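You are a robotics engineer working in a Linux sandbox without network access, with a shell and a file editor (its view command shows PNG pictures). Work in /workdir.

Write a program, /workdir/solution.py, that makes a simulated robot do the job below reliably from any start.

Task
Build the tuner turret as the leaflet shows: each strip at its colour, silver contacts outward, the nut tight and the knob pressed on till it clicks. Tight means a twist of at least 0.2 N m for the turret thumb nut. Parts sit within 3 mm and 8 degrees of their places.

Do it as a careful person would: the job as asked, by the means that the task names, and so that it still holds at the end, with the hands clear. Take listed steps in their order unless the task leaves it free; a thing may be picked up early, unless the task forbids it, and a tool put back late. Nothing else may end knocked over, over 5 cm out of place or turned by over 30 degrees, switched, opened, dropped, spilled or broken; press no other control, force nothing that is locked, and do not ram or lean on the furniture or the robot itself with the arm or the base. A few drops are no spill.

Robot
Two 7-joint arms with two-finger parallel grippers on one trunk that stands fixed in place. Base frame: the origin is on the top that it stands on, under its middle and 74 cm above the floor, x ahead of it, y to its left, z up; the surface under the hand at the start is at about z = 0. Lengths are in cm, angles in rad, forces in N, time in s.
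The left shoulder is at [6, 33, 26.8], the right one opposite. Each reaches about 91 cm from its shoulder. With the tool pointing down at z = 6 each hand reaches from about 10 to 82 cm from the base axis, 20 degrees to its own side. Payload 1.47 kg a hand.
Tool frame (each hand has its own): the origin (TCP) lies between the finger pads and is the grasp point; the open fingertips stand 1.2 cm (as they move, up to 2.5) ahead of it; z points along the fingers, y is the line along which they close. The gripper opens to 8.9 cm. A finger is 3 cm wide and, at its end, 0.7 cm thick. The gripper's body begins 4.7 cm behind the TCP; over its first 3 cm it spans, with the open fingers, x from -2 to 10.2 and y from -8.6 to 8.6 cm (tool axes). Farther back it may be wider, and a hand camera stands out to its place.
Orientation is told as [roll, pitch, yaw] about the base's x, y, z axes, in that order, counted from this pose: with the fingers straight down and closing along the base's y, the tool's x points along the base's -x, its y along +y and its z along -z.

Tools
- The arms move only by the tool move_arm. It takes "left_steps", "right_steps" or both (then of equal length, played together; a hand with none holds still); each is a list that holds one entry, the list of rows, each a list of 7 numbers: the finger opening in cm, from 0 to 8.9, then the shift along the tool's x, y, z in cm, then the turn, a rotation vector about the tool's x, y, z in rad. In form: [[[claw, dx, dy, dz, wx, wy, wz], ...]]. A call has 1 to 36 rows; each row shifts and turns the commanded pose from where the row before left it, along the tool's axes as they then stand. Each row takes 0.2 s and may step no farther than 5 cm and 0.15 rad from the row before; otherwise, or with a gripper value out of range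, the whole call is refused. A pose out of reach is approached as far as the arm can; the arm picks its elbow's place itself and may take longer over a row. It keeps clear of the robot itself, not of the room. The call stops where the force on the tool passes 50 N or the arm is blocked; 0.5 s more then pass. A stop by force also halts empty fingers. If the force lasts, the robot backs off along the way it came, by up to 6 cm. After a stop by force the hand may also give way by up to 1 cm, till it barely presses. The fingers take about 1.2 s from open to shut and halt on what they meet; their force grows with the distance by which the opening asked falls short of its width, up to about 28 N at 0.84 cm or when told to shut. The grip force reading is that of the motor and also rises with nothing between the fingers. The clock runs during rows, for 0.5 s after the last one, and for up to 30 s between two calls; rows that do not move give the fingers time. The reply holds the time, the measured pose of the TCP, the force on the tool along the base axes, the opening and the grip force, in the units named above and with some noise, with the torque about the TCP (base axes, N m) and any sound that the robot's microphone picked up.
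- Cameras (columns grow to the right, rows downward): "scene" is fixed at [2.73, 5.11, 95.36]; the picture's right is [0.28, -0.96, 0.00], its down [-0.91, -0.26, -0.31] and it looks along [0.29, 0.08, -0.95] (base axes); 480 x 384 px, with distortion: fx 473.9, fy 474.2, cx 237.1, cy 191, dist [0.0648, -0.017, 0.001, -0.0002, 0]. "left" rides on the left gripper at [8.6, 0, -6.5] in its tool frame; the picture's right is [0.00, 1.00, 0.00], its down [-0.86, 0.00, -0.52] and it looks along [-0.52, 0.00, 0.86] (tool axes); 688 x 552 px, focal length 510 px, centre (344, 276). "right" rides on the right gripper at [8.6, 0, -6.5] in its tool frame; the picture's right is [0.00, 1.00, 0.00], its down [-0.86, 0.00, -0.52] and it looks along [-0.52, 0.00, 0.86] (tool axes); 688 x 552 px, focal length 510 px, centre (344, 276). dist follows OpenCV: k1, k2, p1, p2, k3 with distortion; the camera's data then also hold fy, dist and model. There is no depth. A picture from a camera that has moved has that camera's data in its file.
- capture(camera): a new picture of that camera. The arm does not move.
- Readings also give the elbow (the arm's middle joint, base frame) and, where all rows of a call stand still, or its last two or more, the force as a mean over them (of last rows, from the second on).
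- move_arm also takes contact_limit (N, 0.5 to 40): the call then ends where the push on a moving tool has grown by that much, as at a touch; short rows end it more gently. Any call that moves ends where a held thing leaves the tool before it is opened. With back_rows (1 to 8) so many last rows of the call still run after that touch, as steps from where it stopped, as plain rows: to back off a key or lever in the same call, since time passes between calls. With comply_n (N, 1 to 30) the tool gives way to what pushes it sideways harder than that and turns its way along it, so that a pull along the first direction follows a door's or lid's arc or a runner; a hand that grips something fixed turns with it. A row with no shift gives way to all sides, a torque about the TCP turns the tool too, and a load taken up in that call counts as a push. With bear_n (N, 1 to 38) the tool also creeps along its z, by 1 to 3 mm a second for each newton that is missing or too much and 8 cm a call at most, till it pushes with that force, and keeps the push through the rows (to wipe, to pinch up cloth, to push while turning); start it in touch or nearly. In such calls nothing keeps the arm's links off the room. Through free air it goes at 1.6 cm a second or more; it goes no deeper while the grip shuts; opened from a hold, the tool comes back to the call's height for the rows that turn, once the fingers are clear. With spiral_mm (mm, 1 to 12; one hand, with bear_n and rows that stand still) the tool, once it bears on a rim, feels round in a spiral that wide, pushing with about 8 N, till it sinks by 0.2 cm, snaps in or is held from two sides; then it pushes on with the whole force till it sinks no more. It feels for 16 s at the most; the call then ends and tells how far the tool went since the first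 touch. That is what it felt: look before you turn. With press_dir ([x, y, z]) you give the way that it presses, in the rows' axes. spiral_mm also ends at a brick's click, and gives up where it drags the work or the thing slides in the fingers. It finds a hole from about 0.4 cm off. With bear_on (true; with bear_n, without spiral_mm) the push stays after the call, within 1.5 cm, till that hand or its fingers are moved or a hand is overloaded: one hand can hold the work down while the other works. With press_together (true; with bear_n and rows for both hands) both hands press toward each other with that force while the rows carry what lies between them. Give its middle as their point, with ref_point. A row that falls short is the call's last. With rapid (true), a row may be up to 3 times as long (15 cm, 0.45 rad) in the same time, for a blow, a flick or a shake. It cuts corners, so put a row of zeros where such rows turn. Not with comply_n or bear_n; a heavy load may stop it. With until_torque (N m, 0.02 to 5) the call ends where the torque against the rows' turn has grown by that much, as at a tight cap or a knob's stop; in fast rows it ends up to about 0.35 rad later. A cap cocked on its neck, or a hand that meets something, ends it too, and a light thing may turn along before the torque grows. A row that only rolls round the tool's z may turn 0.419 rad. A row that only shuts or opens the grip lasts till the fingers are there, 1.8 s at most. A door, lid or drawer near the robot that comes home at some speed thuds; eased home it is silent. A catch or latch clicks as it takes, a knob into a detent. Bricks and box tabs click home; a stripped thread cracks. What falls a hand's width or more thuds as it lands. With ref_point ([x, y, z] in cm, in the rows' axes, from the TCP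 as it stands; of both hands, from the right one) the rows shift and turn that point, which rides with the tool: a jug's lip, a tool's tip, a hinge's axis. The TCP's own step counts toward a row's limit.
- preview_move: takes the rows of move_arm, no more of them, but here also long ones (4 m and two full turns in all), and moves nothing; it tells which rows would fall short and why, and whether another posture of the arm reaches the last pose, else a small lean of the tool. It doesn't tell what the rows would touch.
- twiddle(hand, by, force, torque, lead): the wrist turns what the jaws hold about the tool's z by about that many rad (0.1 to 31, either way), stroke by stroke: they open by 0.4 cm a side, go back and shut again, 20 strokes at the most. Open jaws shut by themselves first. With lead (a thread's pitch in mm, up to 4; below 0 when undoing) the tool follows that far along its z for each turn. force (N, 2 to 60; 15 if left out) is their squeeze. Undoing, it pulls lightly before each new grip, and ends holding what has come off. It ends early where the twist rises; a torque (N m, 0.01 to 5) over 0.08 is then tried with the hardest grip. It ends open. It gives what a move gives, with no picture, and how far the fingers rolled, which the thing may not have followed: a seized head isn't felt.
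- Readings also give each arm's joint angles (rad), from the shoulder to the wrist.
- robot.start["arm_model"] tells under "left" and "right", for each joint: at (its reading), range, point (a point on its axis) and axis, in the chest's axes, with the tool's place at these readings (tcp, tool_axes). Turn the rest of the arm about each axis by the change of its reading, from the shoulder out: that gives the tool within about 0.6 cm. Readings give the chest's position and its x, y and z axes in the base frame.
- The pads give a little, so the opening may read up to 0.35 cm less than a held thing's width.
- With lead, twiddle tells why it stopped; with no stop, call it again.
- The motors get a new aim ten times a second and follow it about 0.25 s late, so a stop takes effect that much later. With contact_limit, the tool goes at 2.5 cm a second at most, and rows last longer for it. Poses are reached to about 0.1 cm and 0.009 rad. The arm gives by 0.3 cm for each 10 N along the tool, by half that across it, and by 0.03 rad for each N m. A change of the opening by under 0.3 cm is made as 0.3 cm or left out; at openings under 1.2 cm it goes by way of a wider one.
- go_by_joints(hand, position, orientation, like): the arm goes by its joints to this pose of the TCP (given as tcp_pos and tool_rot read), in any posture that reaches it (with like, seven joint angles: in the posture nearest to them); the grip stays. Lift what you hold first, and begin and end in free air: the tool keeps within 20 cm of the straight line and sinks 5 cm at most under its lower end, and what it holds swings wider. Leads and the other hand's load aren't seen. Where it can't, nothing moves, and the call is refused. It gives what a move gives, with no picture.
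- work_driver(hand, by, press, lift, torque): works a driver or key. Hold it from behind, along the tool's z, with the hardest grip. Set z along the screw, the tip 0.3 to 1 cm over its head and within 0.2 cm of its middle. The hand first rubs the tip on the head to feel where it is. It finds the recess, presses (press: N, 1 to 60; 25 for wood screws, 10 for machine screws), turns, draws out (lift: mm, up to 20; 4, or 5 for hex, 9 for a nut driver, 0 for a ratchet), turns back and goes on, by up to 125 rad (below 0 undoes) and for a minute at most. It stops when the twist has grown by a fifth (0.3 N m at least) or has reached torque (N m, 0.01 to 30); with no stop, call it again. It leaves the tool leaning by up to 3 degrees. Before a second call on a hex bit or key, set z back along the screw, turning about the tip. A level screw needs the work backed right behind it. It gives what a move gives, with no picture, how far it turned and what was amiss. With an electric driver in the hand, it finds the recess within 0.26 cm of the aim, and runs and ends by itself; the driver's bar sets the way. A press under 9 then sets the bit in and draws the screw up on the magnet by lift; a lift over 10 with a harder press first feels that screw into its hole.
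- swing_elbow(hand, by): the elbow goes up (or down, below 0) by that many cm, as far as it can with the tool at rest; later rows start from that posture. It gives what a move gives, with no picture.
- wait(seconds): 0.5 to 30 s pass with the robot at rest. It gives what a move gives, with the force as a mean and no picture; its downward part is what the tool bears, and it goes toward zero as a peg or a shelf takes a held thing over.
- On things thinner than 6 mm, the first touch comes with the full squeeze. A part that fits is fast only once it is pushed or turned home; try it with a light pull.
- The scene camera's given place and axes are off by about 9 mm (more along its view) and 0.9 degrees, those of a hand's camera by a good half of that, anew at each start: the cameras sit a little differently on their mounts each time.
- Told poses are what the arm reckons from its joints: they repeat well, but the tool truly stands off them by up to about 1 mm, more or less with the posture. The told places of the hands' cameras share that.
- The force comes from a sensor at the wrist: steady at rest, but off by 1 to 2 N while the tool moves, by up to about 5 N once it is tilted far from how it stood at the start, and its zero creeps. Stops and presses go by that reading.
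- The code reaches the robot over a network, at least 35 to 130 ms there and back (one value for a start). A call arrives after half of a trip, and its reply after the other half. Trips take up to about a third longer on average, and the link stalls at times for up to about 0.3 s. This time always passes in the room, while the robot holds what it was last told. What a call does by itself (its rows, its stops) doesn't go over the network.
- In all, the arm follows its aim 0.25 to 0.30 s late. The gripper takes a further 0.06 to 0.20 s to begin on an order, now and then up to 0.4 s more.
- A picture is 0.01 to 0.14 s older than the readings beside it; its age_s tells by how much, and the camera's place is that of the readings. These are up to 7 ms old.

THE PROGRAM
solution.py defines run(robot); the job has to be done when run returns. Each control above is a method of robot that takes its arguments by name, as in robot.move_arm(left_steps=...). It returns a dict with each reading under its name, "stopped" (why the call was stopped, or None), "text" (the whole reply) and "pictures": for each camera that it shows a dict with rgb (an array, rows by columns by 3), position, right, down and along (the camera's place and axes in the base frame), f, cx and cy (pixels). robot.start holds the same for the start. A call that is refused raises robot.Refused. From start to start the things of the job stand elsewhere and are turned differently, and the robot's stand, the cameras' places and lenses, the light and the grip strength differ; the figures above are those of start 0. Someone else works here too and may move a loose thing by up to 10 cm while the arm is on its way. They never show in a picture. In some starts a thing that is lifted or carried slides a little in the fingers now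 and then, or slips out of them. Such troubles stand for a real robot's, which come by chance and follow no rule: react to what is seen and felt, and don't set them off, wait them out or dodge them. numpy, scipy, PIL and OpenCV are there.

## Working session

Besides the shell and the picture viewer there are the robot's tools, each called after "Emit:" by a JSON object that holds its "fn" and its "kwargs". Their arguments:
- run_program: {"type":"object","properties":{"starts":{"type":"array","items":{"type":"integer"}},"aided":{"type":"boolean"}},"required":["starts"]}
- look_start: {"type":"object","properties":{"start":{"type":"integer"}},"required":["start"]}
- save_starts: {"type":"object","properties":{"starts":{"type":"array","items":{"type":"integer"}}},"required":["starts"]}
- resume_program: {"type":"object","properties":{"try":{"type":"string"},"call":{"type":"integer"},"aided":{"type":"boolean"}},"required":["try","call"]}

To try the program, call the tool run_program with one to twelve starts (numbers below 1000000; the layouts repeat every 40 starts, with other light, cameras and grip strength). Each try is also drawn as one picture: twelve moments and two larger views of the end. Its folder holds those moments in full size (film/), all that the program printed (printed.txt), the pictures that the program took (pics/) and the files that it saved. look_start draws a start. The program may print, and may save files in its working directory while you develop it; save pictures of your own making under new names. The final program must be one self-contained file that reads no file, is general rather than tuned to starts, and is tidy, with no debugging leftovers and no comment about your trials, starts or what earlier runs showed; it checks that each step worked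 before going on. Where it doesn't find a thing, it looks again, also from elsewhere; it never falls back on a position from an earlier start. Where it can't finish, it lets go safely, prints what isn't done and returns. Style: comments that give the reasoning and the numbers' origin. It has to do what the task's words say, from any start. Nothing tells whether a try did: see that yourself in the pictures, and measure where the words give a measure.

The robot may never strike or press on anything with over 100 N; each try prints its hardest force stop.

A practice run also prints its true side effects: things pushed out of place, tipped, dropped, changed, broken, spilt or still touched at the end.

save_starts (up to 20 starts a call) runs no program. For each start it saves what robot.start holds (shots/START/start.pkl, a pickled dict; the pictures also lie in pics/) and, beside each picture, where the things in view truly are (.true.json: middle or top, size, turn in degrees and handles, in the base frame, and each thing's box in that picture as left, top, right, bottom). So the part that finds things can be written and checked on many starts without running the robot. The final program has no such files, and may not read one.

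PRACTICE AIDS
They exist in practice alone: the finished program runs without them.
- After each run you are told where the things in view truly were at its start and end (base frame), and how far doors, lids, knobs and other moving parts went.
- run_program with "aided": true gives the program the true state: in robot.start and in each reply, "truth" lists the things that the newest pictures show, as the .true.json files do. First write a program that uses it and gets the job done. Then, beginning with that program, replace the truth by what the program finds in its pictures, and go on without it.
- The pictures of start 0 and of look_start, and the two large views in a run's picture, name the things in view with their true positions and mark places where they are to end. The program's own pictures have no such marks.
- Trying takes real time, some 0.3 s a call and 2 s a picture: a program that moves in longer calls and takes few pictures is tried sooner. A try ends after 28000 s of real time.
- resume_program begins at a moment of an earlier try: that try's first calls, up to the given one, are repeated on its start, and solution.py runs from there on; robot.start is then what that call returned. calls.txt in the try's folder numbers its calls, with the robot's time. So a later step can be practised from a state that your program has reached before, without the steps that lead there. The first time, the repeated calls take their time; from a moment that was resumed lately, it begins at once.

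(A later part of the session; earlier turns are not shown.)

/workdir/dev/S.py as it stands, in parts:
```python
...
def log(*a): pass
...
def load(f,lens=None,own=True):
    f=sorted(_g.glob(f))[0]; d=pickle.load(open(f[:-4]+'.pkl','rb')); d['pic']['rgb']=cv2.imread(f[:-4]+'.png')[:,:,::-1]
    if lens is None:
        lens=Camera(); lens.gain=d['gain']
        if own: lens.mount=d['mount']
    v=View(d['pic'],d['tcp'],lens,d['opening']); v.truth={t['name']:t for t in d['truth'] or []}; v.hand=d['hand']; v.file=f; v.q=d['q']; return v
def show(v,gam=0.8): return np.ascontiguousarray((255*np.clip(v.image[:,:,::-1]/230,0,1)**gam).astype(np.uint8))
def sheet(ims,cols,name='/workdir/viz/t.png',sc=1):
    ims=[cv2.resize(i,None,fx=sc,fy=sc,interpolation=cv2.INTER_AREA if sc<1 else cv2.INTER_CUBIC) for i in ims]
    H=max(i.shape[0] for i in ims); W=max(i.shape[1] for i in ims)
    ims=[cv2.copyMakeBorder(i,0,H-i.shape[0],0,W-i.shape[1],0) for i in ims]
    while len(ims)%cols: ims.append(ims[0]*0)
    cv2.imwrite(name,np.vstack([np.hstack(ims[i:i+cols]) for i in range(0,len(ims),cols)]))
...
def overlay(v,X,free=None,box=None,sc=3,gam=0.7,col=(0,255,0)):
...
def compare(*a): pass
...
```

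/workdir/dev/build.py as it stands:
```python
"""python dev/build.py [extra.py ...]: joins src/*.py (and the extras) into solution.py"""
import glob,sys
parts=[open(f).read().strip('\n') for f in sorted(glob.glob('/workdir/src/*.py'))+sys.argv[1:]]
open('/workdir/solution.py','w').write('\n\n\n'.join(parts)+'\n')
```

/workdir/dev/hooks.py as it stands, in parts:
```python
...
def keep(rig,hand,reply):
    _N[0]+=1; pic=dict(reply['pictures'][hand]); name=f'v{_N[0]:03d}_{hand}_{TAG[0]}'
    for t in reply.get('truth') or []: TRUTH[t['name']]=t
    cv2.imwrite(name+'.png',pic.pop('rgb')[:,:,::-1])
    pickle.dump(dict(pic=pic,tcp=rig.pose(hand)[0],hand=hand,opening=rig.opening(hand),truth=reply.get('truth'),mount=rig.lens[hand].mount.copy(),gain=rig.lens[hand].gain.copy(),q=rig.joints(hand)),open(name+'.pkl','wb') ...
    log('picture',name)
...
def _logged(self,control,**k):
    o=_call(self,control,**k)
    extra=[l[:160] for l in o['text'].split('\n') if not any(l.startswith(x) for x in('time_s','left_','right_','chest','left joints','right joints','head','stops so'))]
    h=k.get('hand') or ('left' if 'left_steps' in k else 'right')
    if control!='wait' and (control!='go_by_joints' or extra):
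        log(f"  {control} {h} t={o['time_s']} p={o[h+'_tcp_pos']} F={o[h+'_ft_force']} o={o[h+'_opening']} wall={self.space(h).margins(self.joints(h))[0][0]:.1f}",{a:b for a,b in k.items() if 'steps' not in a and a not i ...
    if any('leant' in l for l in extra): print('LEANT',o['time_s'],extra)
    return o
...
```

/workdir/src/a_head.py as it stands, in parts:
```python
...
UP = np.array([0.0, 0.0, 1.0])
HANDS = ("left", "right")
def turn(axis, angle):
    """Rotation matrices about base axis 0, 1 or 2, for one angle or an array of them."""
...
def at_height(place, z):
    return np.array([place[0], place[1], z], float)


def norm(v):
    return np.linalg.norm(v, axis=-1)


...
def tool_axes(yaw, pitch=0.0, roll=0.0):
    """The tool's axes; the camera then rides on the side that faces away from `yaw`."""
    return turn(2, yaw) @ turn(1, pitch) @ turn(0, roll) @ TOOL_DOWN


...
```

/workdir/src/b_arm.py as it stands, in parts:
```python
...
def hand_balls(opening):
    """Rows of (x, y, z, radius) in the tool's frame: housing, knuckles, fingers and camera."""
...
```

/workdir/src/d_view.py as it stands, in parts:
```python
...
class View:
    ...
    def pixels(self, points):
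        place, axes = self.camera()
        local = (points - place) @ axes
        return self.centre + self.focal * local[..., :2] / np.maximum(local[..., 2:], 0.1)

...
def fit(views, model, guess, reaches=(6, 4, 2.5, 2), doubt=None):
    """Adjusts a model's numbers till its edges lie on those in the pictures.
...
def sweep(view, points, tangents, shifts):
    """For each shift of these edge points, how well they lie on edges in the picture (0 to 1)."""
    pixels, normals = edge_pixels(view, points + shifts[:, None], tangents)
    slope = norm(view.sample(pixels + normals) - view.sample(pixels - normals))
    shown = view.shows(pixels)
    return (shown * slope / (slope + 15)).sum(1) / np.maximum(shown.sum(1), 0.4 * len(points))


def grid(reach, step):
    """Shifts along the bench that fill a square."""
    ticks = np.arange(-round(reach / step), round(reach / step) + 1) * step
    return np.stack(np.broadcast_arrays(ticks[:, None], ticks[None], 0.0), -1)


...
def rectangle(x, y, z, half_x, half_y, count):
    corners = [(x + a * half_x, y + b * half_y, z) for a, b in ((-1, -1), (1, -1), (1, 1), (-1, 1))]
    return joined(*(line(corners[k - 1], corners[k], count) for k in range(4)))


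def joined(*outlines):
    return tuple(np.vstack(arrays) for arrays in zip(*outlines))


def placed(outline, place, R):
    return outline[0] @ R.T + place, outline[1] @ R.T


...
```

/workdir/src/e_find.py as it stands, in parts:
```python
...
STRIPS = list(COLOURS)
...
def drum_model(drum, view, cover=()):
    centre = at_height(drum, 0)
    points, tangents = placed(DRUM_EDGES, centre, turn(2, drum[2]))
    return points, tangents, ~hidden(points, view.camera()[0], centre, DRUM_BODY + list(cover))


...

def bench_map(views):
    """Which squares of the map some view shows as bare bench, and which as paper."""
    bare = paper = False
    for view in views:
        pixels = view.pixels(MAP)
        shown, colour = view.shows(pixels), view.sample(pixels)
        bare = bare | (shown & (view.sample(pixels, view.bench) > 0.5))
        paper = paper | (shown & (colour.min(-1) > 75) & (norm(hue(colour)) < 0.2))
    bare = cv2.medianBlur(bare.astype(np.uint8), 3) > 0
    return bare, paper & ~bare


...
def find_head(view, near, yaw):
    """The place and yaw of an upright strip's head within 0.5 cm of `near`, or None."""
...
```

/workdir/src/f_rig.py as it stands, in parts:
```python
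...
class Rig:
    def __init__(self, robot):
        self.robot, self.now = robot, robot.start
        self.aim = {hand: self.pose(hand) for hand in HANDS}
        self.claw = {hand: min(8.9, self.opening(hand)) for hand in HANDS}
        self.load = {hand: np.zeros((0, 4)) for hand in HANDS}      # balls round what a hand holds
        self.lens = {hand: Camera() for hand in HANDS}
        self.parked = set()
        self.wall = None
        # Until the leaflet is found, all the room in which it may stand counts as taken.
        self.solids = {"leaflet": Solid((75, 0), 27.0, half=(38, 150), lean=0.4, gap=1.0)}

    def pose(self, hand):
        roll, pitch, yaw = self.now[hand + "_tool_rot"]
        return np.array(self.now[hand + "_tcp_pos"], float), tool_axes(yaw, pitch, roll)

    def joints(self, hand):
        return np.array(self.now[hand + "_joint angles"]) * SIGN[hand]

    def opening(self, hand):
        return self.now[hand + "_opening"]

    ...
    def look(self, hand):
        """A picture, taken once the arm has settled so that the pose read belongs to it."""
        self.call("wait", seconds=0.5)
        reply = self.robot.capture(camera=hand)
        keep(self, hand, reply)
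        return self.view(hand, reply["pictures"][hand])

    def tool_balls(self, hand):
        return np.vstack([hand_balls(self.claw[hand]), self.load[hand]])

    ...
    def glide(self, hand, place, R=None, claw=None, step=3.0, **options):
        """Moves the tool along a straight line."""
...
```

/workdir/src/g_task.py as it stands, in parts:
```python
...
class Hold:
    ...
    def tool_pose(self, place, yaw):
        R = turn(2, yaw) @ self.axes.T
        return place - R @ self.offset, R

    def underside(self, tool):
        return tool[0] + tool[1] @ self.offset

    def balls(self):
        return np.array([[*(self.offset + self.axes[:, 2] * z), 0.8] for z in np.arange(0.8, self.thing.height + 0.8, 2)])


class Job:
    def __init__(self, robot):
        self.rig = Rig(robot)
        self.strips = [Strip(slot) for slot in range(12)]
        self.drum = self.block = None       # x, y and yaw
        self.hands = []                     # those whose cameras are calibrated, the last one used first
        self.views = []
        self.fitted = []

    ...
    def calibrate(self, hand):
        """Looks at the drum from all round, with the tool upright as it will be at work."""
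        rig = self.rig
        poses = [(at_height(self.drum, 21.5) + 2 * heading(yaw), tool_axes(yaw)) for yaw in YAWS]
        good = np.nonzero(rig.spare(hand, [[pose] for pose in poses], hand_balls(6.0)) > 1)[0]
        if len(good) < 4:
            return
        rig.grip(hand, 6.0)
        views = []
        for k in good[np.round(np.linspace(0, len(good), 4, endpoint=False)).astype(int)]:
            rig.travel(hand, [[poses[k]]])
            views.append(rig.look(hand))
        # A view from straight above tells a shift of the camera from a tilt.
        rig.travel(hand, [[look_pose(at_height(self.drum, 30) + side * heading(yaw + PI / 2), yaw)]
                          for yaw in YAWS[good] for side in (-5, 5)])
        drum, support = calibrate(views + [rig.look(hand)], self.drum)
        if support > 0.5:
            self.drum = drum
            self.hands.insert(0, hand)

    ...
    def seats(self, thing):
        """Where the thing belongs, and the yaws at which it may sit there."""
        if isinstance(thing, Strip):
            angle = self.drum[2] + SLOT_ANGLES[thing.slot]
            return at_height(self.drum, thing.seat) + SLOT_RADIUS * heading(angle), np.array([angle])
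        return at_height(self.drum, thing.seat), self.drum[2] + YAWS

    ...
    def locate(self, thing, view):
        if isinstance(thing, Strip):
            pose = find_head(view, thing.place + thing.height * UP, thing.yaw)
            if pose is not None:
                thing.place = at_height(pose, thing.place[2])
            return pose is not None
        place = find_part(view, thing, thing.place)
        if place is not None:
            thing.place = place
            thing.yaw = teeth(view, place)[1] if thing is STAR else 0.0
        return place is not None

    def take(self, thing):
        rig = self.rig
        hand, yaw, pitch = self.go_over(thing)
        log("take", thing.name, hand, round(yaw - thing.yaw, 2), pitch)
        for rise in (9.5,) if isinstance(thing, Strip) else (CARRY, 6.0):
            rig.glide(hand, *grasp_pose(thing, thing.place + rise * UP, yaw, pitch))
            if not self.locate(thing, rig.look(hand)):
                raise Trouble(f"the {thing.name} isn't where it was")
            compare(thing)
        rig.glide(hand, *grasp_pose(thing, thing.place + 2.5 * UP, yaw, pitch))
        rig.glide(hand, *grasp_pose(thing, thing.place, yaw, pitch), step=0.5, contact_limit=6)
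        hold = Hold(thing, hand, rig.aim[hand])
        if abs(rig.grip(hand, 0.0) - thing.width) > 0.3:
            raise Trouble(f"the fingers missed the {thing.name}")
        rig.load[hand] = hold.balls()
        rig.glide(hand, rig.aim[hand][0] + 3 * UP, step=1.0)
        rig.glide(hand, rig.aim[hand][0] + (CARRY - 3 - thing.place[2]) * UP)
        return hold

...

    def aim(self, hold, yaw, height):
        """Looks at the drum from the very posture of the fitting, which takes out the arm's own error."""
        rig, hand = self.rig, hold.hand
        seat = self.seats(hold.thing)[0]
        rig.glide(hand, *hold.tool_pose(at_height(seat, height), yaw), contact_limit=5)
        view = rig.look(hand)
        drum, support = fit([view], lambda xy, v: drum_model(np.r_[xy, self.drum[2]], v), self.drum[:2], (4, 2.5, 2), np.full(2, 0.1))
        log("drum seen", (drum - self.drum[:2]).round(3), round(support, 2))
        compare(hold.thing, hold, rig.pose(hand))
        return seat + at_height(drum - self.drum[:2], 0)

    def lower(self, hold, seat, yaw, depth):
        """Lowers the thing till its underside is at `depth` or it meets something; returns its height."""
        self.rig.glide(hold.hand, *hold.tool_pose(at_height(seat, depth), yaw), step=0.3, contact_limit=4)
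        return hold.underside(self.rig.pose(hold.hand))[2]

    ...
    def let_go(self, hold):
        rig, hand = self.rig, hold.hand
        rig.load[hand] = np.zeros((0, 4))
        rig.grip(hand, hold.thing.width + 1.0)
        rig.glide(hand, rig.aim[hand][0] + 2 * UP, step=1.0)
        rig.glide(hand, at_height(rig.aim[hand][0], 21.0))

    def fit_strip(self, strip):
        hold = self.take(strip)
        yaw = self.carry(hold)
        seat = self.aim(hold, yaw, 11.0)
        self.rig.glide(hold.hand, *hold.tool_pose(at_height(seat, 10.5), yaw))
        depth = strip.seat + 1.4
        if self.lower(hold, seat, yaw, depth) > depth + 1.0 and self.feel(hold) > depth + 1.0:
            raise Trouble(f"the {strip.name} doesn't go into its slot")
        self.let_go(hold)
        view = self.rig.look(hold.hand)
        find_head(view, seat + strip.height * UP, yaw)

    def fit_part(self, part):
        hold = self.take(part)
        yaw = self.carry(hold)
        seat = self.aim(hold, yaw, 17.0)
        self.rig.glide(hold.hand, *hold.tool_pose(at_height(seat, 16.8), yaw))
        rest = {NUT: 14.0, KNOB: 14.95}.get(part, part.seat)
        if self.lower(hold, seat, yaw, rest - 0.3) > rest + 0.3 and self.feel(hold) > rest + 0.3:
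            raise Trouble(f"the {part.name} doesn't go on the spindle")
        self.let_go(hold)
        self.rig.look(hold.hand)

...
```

Emit:
{"fn": "run_program", "kwargs": {"starts": [0,2], "aided": true}}

```text
start 0: the program ran to its end; ended at 618 s after 367 calls; force stops 0; side effects: tt plate is still touched; picture: runs/017_start0/film.png
truly, at the start (base frame, cm): red channel strip middle [23.5, 24.4, 3.9], turned -115.0 degrees; orange channel strip middle [24.0, 37.4, 3.9], turned -115.0 degrees; yellow channel strip middle [26.8, 31.7, 3.9], turned -115.0 degrees; green channel strip middle [29.7, 26.0, 3.9], turned -115.0 degrees; blue channel strip middle [18.9, 26.5, 3.9], turned -115.0 degrees; purple channel strip middle [33.1, 33.2, 3.9], turned -115.0 degrees; grey channel strip middle [22.3, 33.8, 3.9], turned -115.0 degrees; white channel strip middle [25.1, 28.1, 3.9], turned -115.0 degrees; brown channel strip middle [28.0, 22.3, 3.9], turned -115.0 degrees; black channel strip middle [28.5, 35.3, 3.9], turned -115.0 degrees; pink channel strip middle [31.4, 29.6, 3.9], turned -115.0 degrees; teal channel strip middle [20.6, 30.2, 3.9], turned -115.0 degrees; retaining plate middle [42.8, 8.1, 0.7], turned 145.0 degrees; detent star middle [37.6, -10.2, 0.6], turned 19.0 degrees; nylon collar middle [27.4, -4.5, 0.5], turned -37.0 degrees; turret thumb nut middle [27.7, -12.3, 0.7], turned 65.0 degrees
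truly, at the end (base frame, cm): red channel strip middle [23.7, 8.0, 6.2], turned -92.0 degrees; orange channel strip middle [24.1, 9.6, 6.2], turned -120.0 degrees; yellow channel strip middle [25.3, 10.9, 6.2], turned -150.0 degrees; green channel strip middle [27.0, 11.3, 6.2], turned 180.0 degrees; blue channel strip middle [28.6, 10.8, 6.2], turned 148.0 degrees; purple channel strip middle [29.8, 9.6, 6.2], turned 121.0 degrees; grey channel strip middle [30.3, 7.9, 6.2], turned 90.0 degrees; white channel strip middle [29.8, 6.3, 6.2], turned 59.0 degrees; brown channel strip middle [28.6, 5.1, 6.2], turned 30.0 degrees; black channel strip middle [27.0, 4.7, 6.2], turned 0.0 degrees; pink channel strip middle [25.3, 5.1, 6.2], turned -28.0 degrees; teal channel strip middle [24.1, 6.3, 6.2], turned -61.0 degrees; retaining plate middle [42.7, 8.2, 18.7], turned 145.0 degrees; detent star middle [37.6, -10.2, 0.6], turned 19.0 degrees; nylon collar middle [27.4, -4.5, 0.5], turned -37.0 degrees; turret thumb nut middle [27.7, -12.3, 0.7], turned 65.0 degrees
Not finished: the left arm found no clear way to [27.  8. 21.]

start 2: the program ran to its end; ended at 606 s after 361 calls; force stops 0; side effects: tt plate is still touched; picture: runs/017_start2/film.png
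truly, at the start (base frame, cm): red channel strip middle [26.1, 39.4, 3.9], turned -94.0 degrees; orange channel strip middle [22.1, 51.7, 3.9], turned -94.0 degrees; yellow channel strip middle [26.8, 47.3, 3.9], turned -94.0 degrees; green channel strip middle [31.4, 43.0, 3.9], turned -94.0 degrees; blue channel strip middle [21.1, 39.8, 3.9], turned -94.0 degrees; purple channel strip middle [32.1, 50.9, 3.9], turned -94.0 degrees; grey channel strip middle [21.8, 47.7, 3.9], turned -94.0 degrees; white channel strip middle [26.4, 43.4, 3.9], turned -94.0 degrees; brown channel strip middle [31.1, 39.0, 3.9], turned -94.0 degrees; black channel strip middle [27.1, 51.3, 3.9], turned -94.0 degrees; pink channel strip middle [31.7, 46.9, 3.9], turned -94.0 degrees; teal channel strip middle [21.5, 43.7, 3.9], turned -94.0 degrees; retaining plate middle [34.9, 13.1, 0.7], turned -121.0 degrees; detent star middle [44.0, 38.7, 0.6], turned 170.0 degrees; nylon collar middle [38.4, 29.7, 0.5], turned 78.0 degrees; channel knob middle [24.8, 7.8, 1.0], turned -124.0 degrees
truly, at the end (base frame, cm): red channel strip middle [23.6, 28.0, 6.2], turned -90.0 degrees; orange channel strip middle [24.0, 29.6, 6.2], turned -120.0 degrees; yellow channel strip middle [25.2, 30.8, 6.2], turned -150.0 degrees; green channel strip middle [26.9, 31.3, 6.2], turned -176.0 degrees; blue channel strip middle [28.5, 30.9, 6.2], turned 150.0 degrees; purple channel strip middle [29.8, 29.6, 6.2], turned 120.0 degrees; grey channel strip middle [30.2, 28.0, 6.2], turned 91.0 degrees; white channel strip middle [29.8, 26.3, 6.2], turned 61.0 degrees; brown channel strip middle [28.6, 25.2, 6.2], turned 32.0 degrees; black channel strip middle [27.0, 24.7, 6.2], turned 0.0 degrees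; pink channel strip middle [25.3, 25.1, 6.2], turned -30.0 degrees; teal channel strip middle [24.1, 26.3, 6.2], turned -60.0 degrees; retaining plate middle [34.9, 13.1, 18.7], turned -121.0 degrees; detent star middle [44.0, 38.7, 0.6], turned 170.0 degrees; nylon collar middle [38.4, 29.7, 0.5], turned 78.0 degrees; channel knob middle [24.8, 7.8, 1.0], turned -124.0 degrees
Not finished: the left arm found no clear way to [27.2 28.  21. ]
```

```bash
cd /workdir && sed -i 's/return np.vstack(\[hand_balls(self.claw\[hand\]), self.load\[hand\]\])/return np.vstack([hand_balls(min(8.9, self.opening(hand))), self.load[hand]])/' src/f_rig.py && grep -h "^take\|^head\|^TRUTH\|^drum seen\|spiral\|^block\|^part\|refused\|stopped" runs/017_start0/log.txt | cut -c1-170 | awk '/^take/{printf "\n"} {printf "%s | ", $0}' | sed 's/TRUTH [a-z]* channel strip//g; s/  */ /g' | cut -c1-420
```

```text
block score 0.7770792388916016 | refused left [-1.64 0.44 1.71 1.31 0.93 0.41 1.47] it found no way there; nothing moved | refused left [-1.75 0.39 1.75 1.3 0.97 0.45 1.38] it found no way there; nothing moved | block score 0.7225624084472656 | block score 0.6545936584472656 | block [25.95 29.89 2.7 ] [array([1. , 0.1]), array([-1. , 0.55])] [ 7 8 5 2 11 0 9 6 3 4 1 10] | 
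take red strip left 0.0 0.0 | head [ 0.16 -0.1 -0. ] 0.7 0.62 | lying err [-0.04 0.03 0. ] tilt 0 dyaw 0.4 | drum seen [ 0.02 -0.02] 0.92 | held err [-0.08 -0.05 0.02] tilt 0 dyaw -0.7 | head [0.07 0.03 0. ] 0.67 0.66 | 
take orange strip left 3.14 0.0 | head [-0.13 -0.02 -0. ] 0.75 0.44 | lying err [ 0.12 -0.03 0. ] tilt 0 dyaw 0.4 | drum seen [-0.02 -0.07] 0.74 | held err [-0.13 0.07 0.04] tilt 1 dyaw 0.4 | head [-0.09 0.06 0. ] 0.78 0.62 | 
take yellow strip left 3.14 0.0 | head [-0.11 -0.04 0. ] 0.72 0.66 | lying err [0.1 0.04 0. ] tilt 0 dyaw 0.4 | drum seen [-0.05 -0.03] 0.71 | held err [-0.14 0.08 0. ] tilt 1 dyaw 0.5 | move_arm left t=226.4 p=[25.32, 10.84, 14.0] F=[-0.4, 0.6, -0.3] o=1.19 wall=8.3 {'contact_limit': 4} ["stopped in row 19 (left hand): the force on the tool changed by | move_arm left t=250.2 p=[25.4, 10.95, 12.11] F=[-3.2, 2.9, 4.4]
take green strip left 3.14 0.0 | head [-0.05 0. -0.01] 0.61 0.41 | lying err [0.14 0.06 0. ] tilt 0 dyaw 0.4 | drum seen [-0.06 -0.02] 0.7 | held err [-0.1 0.06 -0.06] tilt 1 dyaw 0.2 | move_arm left t=277.7 p=[26.95, 11.26, 15.96] F=[-0.3, 0.3, -0.4] o=1.19 wall=8.4 {'contact_limit': 4} ["stopped in row 12 (left hand): the force on the tool changed by | move_arm left t=301.8 p=[27.07, 11.32, 12.07] F=[-1.9, 4.8, 4.4
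take blue strip left 0.0 -0.17 | head [ 0.16 -0.2 0. ] 0.67 0.53 | lying err [-0.12 0.09 0. ] tilt 0 dyaw 0.4 | drum seen [-0.03 0.01] 0.69 | held err [-0.19 -0.03 0.06] tilt 1 dyaw 0.3 | head [-0.2 -0.5 0. ] 0.54 0.53 | 
take purple strip left 0.0 0.0 | head [ 0.12 0. -0. ] 0.75 0.41 | lying err [-0.06 0.03 0. ] tilt 0 dyaw 0.4 | drum seen [-0.05 -0.02] 0.74 | held err [-0.18 0.03 0.03] tilt 0 dyaw -0.8 | move_arm left t=365.5 p=[29.79, 9.55, 13.22] F=[-1.1, -0.5, -0.5] o=1.19 wall=10.2 {'contact_limit': 4} ["stopped in row 21 (left hand): the force on the tool changed b | head [-0.09 -0.05 0. ] 0.64 0.41 | 
take grey strip left 0.0 0.0 | head [ 0.09 -0.14 0. ] 0.76 0.81 | lying err [-0.09 0.1 0. ] tilt 0 dyaw 0.4 | drum seen [-0.03 -0.01] 0.74 | held err [-0.18 -0.03 0.03] tilt 1 dyaw 0.4 | move_arm left t=395.3 p=[30.27, 7.99, 16.04] F=[-0.4, 0.0, -0.4] o=1.19 wall=10.2 {'contact_limit': 4} ["stopped in row 12 (left hand): the force on the tool changed by | move_arm left t=403.3 p=[30.1, 7.95, 12.1] F=[0.3, -0.2, -0.3]
take white strip left 0.0 0.0 | head [ 0.14 -0.13 0. ] 0.84 0.91 | lying err [-0.14 0.15 0. ] tilt 0 dyaw 0.4 | drum seen [-0.03 0.01] 0.71 | held err [-0.16 -0.05 0.01] tilt 1 dyaw 0.2 | move_arm left t=435.3 p=[29.82, 6.35, 15.97] F=[0.2, 0.0, -0.3] o=1.19 wall=10.3 {'contact_limit': 4} ["stopped in row 12 (left hand): the force on the tool changed by | move_arm left t=459.9 p=[29.5, 6.39, 12.12] F=[4.0, -0.9, 2.0]
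take brown strip left 3.14 0.0 | head [0.06 0. 0. ] 0.66 0.59 | lying err [ 0.04 -0.03 0. ] tilt 0 dyaw 0.4 | drum seen [-0.02 0.01] 0.64 | held err [0.03 0.01 0.02] tilt 0 dyaw 0.4 | head [ 0.07 -0.14 0. ] 0.65 0.75 | 
take black strip left 0.0 0.0 | head [ 0.12 -0.06 -0. ] 0.77 0.94 | lying err [-0.14 0.05 0. ] tilt 0 dyaw 0.4 | drum seen [-0.05 -0.01] 0.7 | held err [-0.19 -0.01 0.04] tilt 0 dyaw -0.7 | move_arm left t=526.2 p=[26.96, 4.74, 12.6] F=[-0.4, 0.4, -0.2] o=1.19 wall=9.9 {'contact_limit': 4} ["stopped in row 22 (left hand): the force on the tool changed by a | head [0.04 0.24 0. ] 0.67 0.53 | 
take pink strip left 3.14 0.0 | head [-0.06 -0.03 0. ] 0.81 0.94 | lying err [0.13 0.08 0. ] tilt 0 dyaw 0.4 | drum seen [-0.06 -0.04] 0.67 | held err [-0.08 -0.03 -0.09] tilt 1 dyaw -0.4 | head [-0.06 -0.08 -0. ] 0.74 0.5 | 
take teal strip left 0.0 -0.17 | head [ 0.1 -0.16 0. ] 0.71 0.81 | lying err [-0.08 0.13 0. ] tilt 0 dyaw 0.4 | drum seen [-0.07 -0.05] 0.62 | held err [-0.1 -0.03 0.05] tilt 0 dyaw 0.2 | head [0.03 0.02 0. ] 0.54 0.47 | 
take retaining plate left 4.19 0.0 | part retaining plate [42.73 8.15] 0.98 0.74 | TRUTH retaining plate lying err [ 0.07 -0.05 0. ] tilt 0 dyaw -5.0 | part retaining plate [42.78 8.16] 1.0 0.57 | TRUTH retaining plate lying err [ 0.02 -0.06 0. ] tilt 0 dyaw -5.0 | 
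```

```bash
cd /workdir && cat > /tmp/t2.py <<'E'
exec(open('/workdir/dev/S.py').read())
ims=[]
for d in ['0','2']:
  for c in STRIPS:
    fs=sorted(_g.glob(f'/workdir/runs/017_start{d}/v*_{c}.png')); v=load(fs[0]); t=v.truth[c+' channel strip']
    yaw=np.radians(t['yaw']-90); P=np.array(t['centre'])+3.4*UP
    X=placed(joined(rectangle(0,0,0,0.6,0.6,5),rectangle(0,0,-1.2,0.6,0.6,1)),P,turn(2,yaw))[0]
    cc=v.pixels(P-0.8*UP); ims.append(overlay(v,X,box=(cc[0],cc[1],42),sc=280,gam=0.6))
sheet(ims,6)
E
python /tmp/t2.py
```

```text
(no output)
```

View /workdir/viz/t.png

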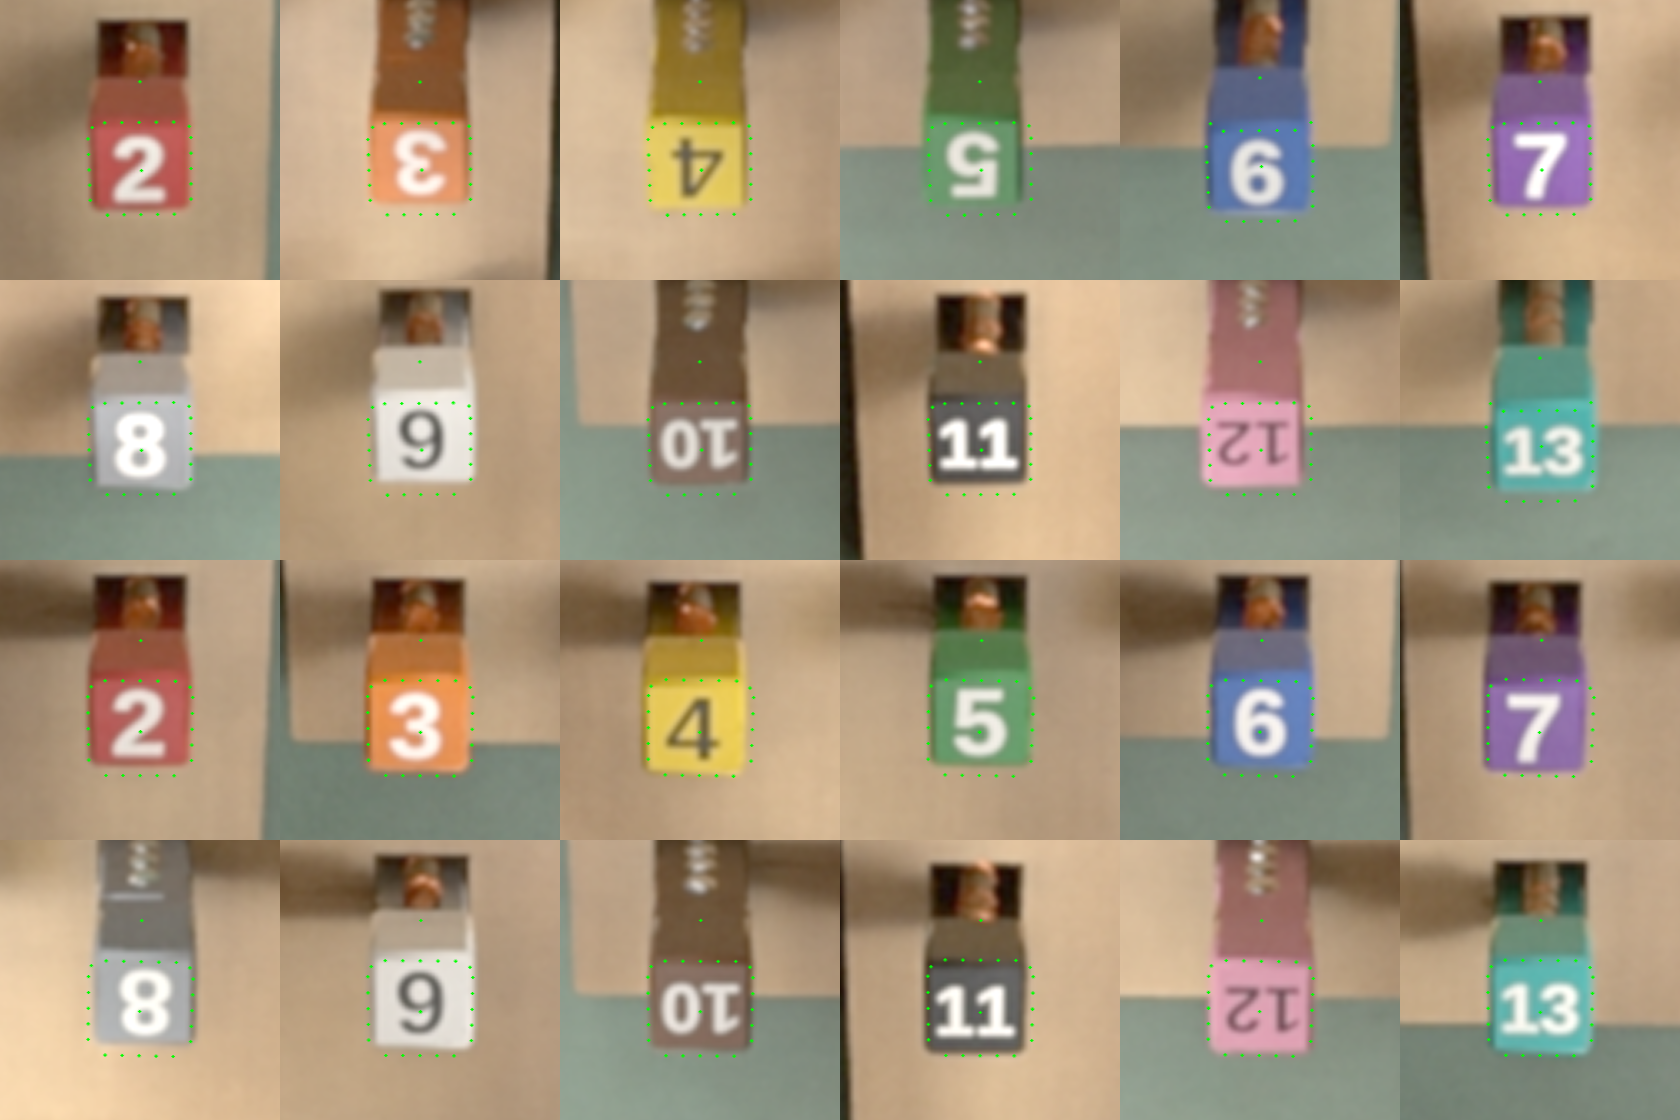

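```bash
cd /workdir && grep -h "^calibration" runs/017_start?/log.txt; grep -h "held err\|drum seen" runs/017_start2/log.txt | sed 's/TRUTH [a-z]* channel strip//g; s/  */ /g' | paste - - | cut -c1-100; grep -c spiral runs/017_start2/log.txt; cat > /tmp/t2.py <<'E'
exec(open('/workdir/dev/S.py').read())
ims=[]
for d in ['0']:
  for c in STRIPS:
    fs=sorted(_g.glob(f'/workdir/runs/017_start{d}/v*_{c}.png')); v=load(fs[1])
    cc=v.pixels(v.tool_place+v.tool_axes@[0,0,4]); im=show(v,0.6); x,y=int(cc[0]),int(cc[1]); ims.append(im[y-130:y+130,x-85:x+85])
sheet(ims,6,sc=1.75)
E
python /tmp/t2.py
```

```text
calibration [26.975, 7.977, 3.134, 0.311, 0.249, -0.612, -0.004, -0.013, 0.004] 0.8310567936736161
calibration [26.995, 7.991, 3.135, 0.601, 0.325, 0.15, -0.008, 0.005, -0.007] 0.8605491329479769
calibration [27.028, 28.036, 3.15, -0.211, 0.018, -0.452, -0.009, 0.009, -0.006] 0.8301186943620178
calibration [27.173, 28.009, 3.151, -0.3, 0.224, 0.699, 0.002, -0.003, -0.012] 0.7676003028009084
drum seen [-0.15 0.04] 0.9	 held err [-0.04 0.04 -0.01] tilt 1 dyaw 0.4
drum seen [-0.14 0.03] 0.84	 held err [-0.12 -0.02 -0.11] tilt 1 dyaw -0.7
drum seen [-0.18 0.05] 0.27	 held err [-0.04 0. -0.07] tilt 1 dyaw -0.6
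drum seen [-0.18 0.01] 0.49	 held err [-0. 0.03 0.01] tilt 0 dyaw -0.6
drum seen [-0.18 0. ] 0.29	 held err [-0.03 0.01 0.03] tilt 0 dyaw -0.7
drum seen [-0.2 -0.01] 0.71	 held err [-0.01 0.01 0.21] tilt 1 dyaw 0.3
drum seen [-0.23 0.02] 0.65	 held err [-0.05 0.02 0.14] tilt 1 dyaw -0.3
drum seen [-0.2 0.02] 0.71	 held err [-0.09 -0.05 0.01] tilt 1 dyaw 0.3
drum seen [-0.23 0.04] 0.65	 held err [0.05 0.07 0.12] tilt 0 dyaw -0.5
drum seen [-0.04 -0.03] 0.17	 held err [-0.01 -0.01 0.02] tilt 0 dyaw 0.2
drum seen [-0.2 0.04] 0.55	 held err [-0.04 0.01 0.03] tilt 0 dyaw -0.5
drum seen [-0.03 -0.04] 0.2	 held err [-0.17 0.03 -0.04] tilt 0 dyaw -0.5
3
```

View /workdir/viz/t.png

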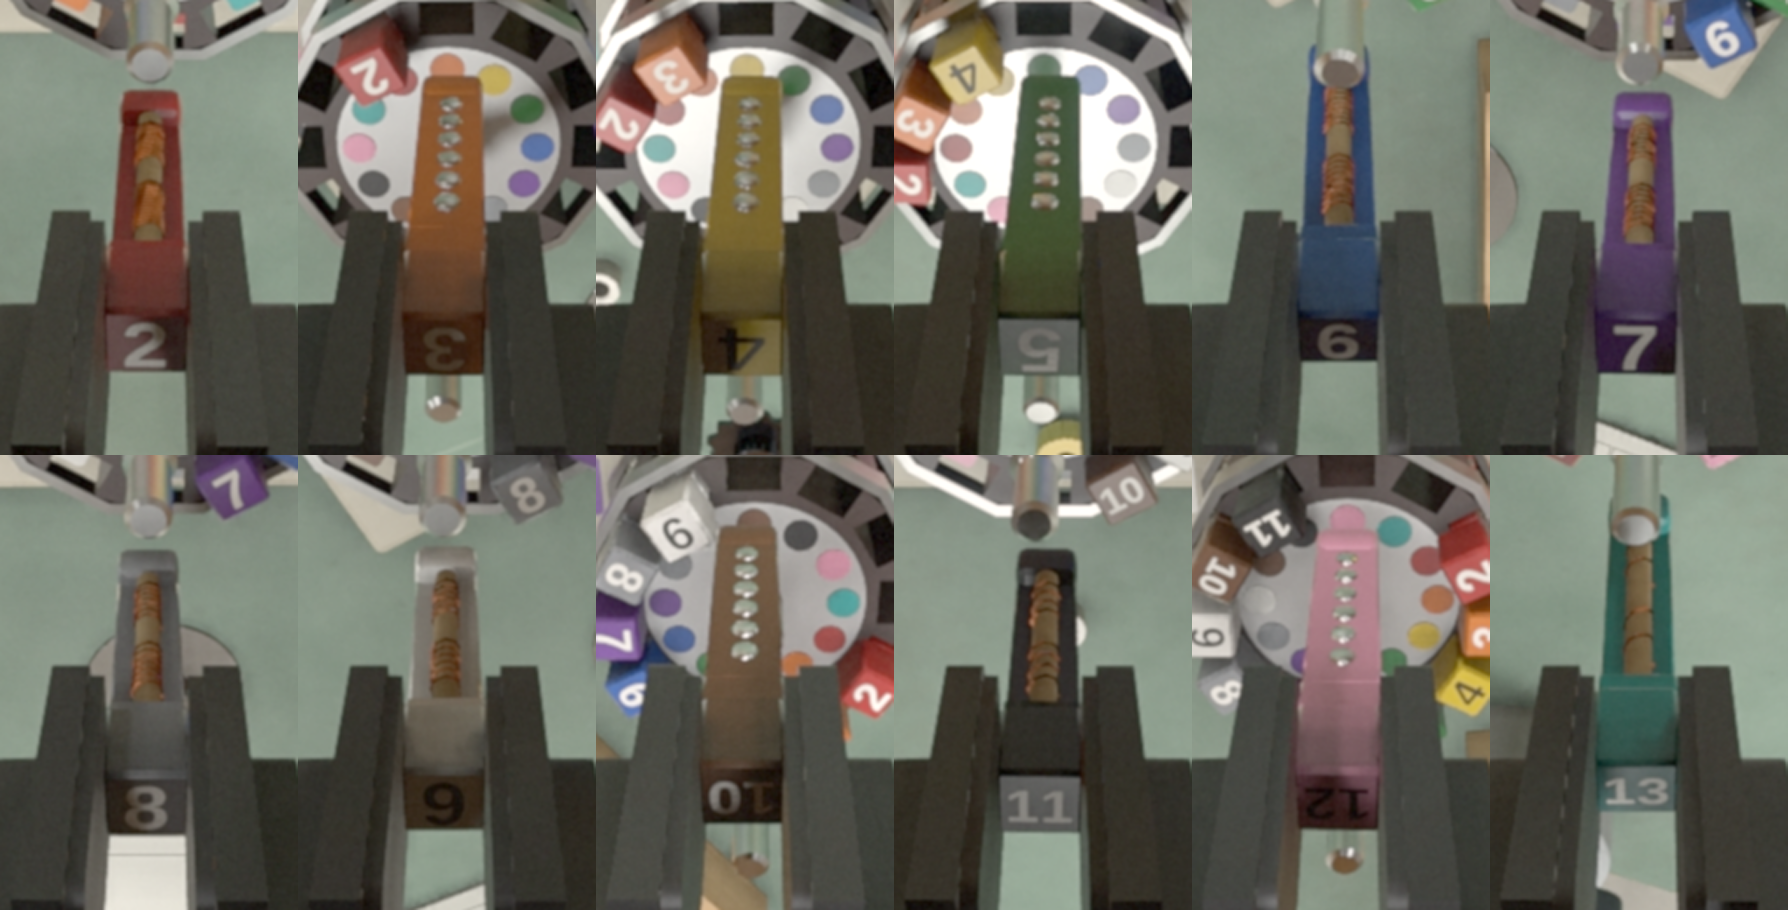

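```bash
cd /workdir && python - <<'E'
p='src/f_rig.py'; s=open(p).read()
s=s.replace("""        self.load = {hand: np.zeros((0, 4)) for hand in HANDS}      # balls round what a hand holds
""","""        self.holds = {}                     # what each hand carries
""")
s=s.replace("""        return np.vstack([hand_balls(min(8.9, self.opening(hand))), self.load[hand]])""","""        balls = hand_balls(min(8.9, self.opening(hand)))
        return np.vstack([balls, self.holds[hand].balls()]) if hand in self.holds else balls""")
open(p,'w').write(s)
p='src/g_task.py'; s=open(p).read()
s=s.replace("rig.load[hand] = hold.balls()","rig.holds[hand] = hold").replace("rig.load[hand] = np.zeros((0, 4))","del rig.holds[hand]")
s=s.replace("""        self.hands = []  ""","""        self.drums = {}                     # the drum as each arm reckons it, up to 0.2 cm apart
        self.hands = []  """)
s=s.replace("""            self.drum = drum
""","""            self.drum = self.drums[hand] = drum
""")
i=s.index("    def aim(self"); j=s.index("    def lower(")
s=s[:i]+'''    def aim(self, hold):
        """Looks at the drum from the very posture of the fitting, which takes out the arm's own error."""
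        view = self.rig.look(hold.hand)
        compare(hold.thing, hold, self.rig.pose(hold.hand))
        return self.seats(hold.thing)[0] + at_height(sight_drum(view, self.drums[hold.hand]) - self.drum[:2], 0)

'''+s[j:]
s=s.replace("self.aim(hold, yaw, 11.0)","self.aim(hold)").replace("self.aim(hold, yaw, 17.0)","self.aim(hold)")
s=s.replace("""        self.rig.glide(hold.hand, *hold.tool_pose(at_height(seat, 10.5), yaw))
""","""        self.rig.glide(hold.hand, *hold.tool_pose(at_height(seat, 11.5), yaw), step=1.5)
""")
s=s.replace("""        view = self.rig.look(hold.hand)
        find_head(view, seat + strip.height * UP, yaw)
""","")
s=s.replace("""        view = rig.look(hand)
        drum, _ = fit([view], lambda xy, v: drum_model(np.r_[xy, self.drum[2]], v), self.drum[:2], (4, 2.5, 2), np.full(2, 0.1))
        return hand, yaw, drum
""","""        return hand, yaw, sight_drum(rig.look(hand), self.drums[hand])
""")
s=s.replace("find_head(view, thing.place + thing.height * UP, thing.yaw)","find_head(view, thing.place + (thing.height - 0.15) * UP, thing.yaw)")
s=s.replace("step=0.3, contact_limit=4)","step=0.3, contact_limit=5)")
open(p,'w').write(s)
p='src/e_find.py'; s=open(p).read()
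s=s.replace('''def bench_map(views):''','''def sight_drum(view, drum):
    """The drum's x and y as this one view shows them; they differ from `drum` by the arm's own error."""
    points, tangents, free = drum_model(drum, view)
    shifts = grid(0.25, 0.05).reshape(-1, 3)
    guess = drum[:2] + shifts[sweep(view, points[free], tangents[free], shifts).argmax(), :2]
    place, support = fit([view], lambda xy, v: drum_model(np.r_[xy, drum[2]], v), guess, (2.5, 2))
    log("drum seen", (place - drum[:2]).round(3), round(support, 2))
    return place if support > 0.25 else drum[:2]


def bench_map(views):''')
open(p,'w').write(s)
p='dev/hooks.py'; s=open(p).read()
s=s.replace("""    if any('leant' in l""","""    for hand,hold in self.holds.items():
        t=truth_of(hold.thing,{t['name']:t for t in o.get('truth') or []})
        if t:
            tool=self.pose(hand); A=tool[1]@hold.axes; e=(np.array(t['centre'])-hold.underside(tool)-A[:,2]*t['size'][2]/2)@tool[1]
            if norm(e-getattr(hold,'_e',0))>0.3 or abs(t['tilt']-getattr(hold,'_t',0))>4:
                log('SLID',hold.thing.name,o['time_s'],control,e,'tilt',t['tilt'],t['centre'],'open',o[hand+'_opening']); hold._e=e; hold._t=t['tilt']
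    if any('leant' in l""")
s+='''
def truth_of(thing,T):
    key=thing.name.replace(' strip',' channel')
    for n,t in T.items():
        if n.startswith(key) or (key.split()[-1] in n and 'channel' not in key): return t
'''
s=s.replace("q=rig.joints(hand))","q=rig.joints(hand),hold=(rig.holds[hand].offset,rig.holds[hand].axes) if hand in rig.holds else None)")
open(p,'w').write(s)
p='dev/S.py'; s=open(p).read()
s=s.replace("v.q=d['q'];","v.q=d['q']; v.hold=d.get('hold');")
open(p,'w').write(s)
E
python dev/build.py dev/hooks.py
```

```text
(no output)
```

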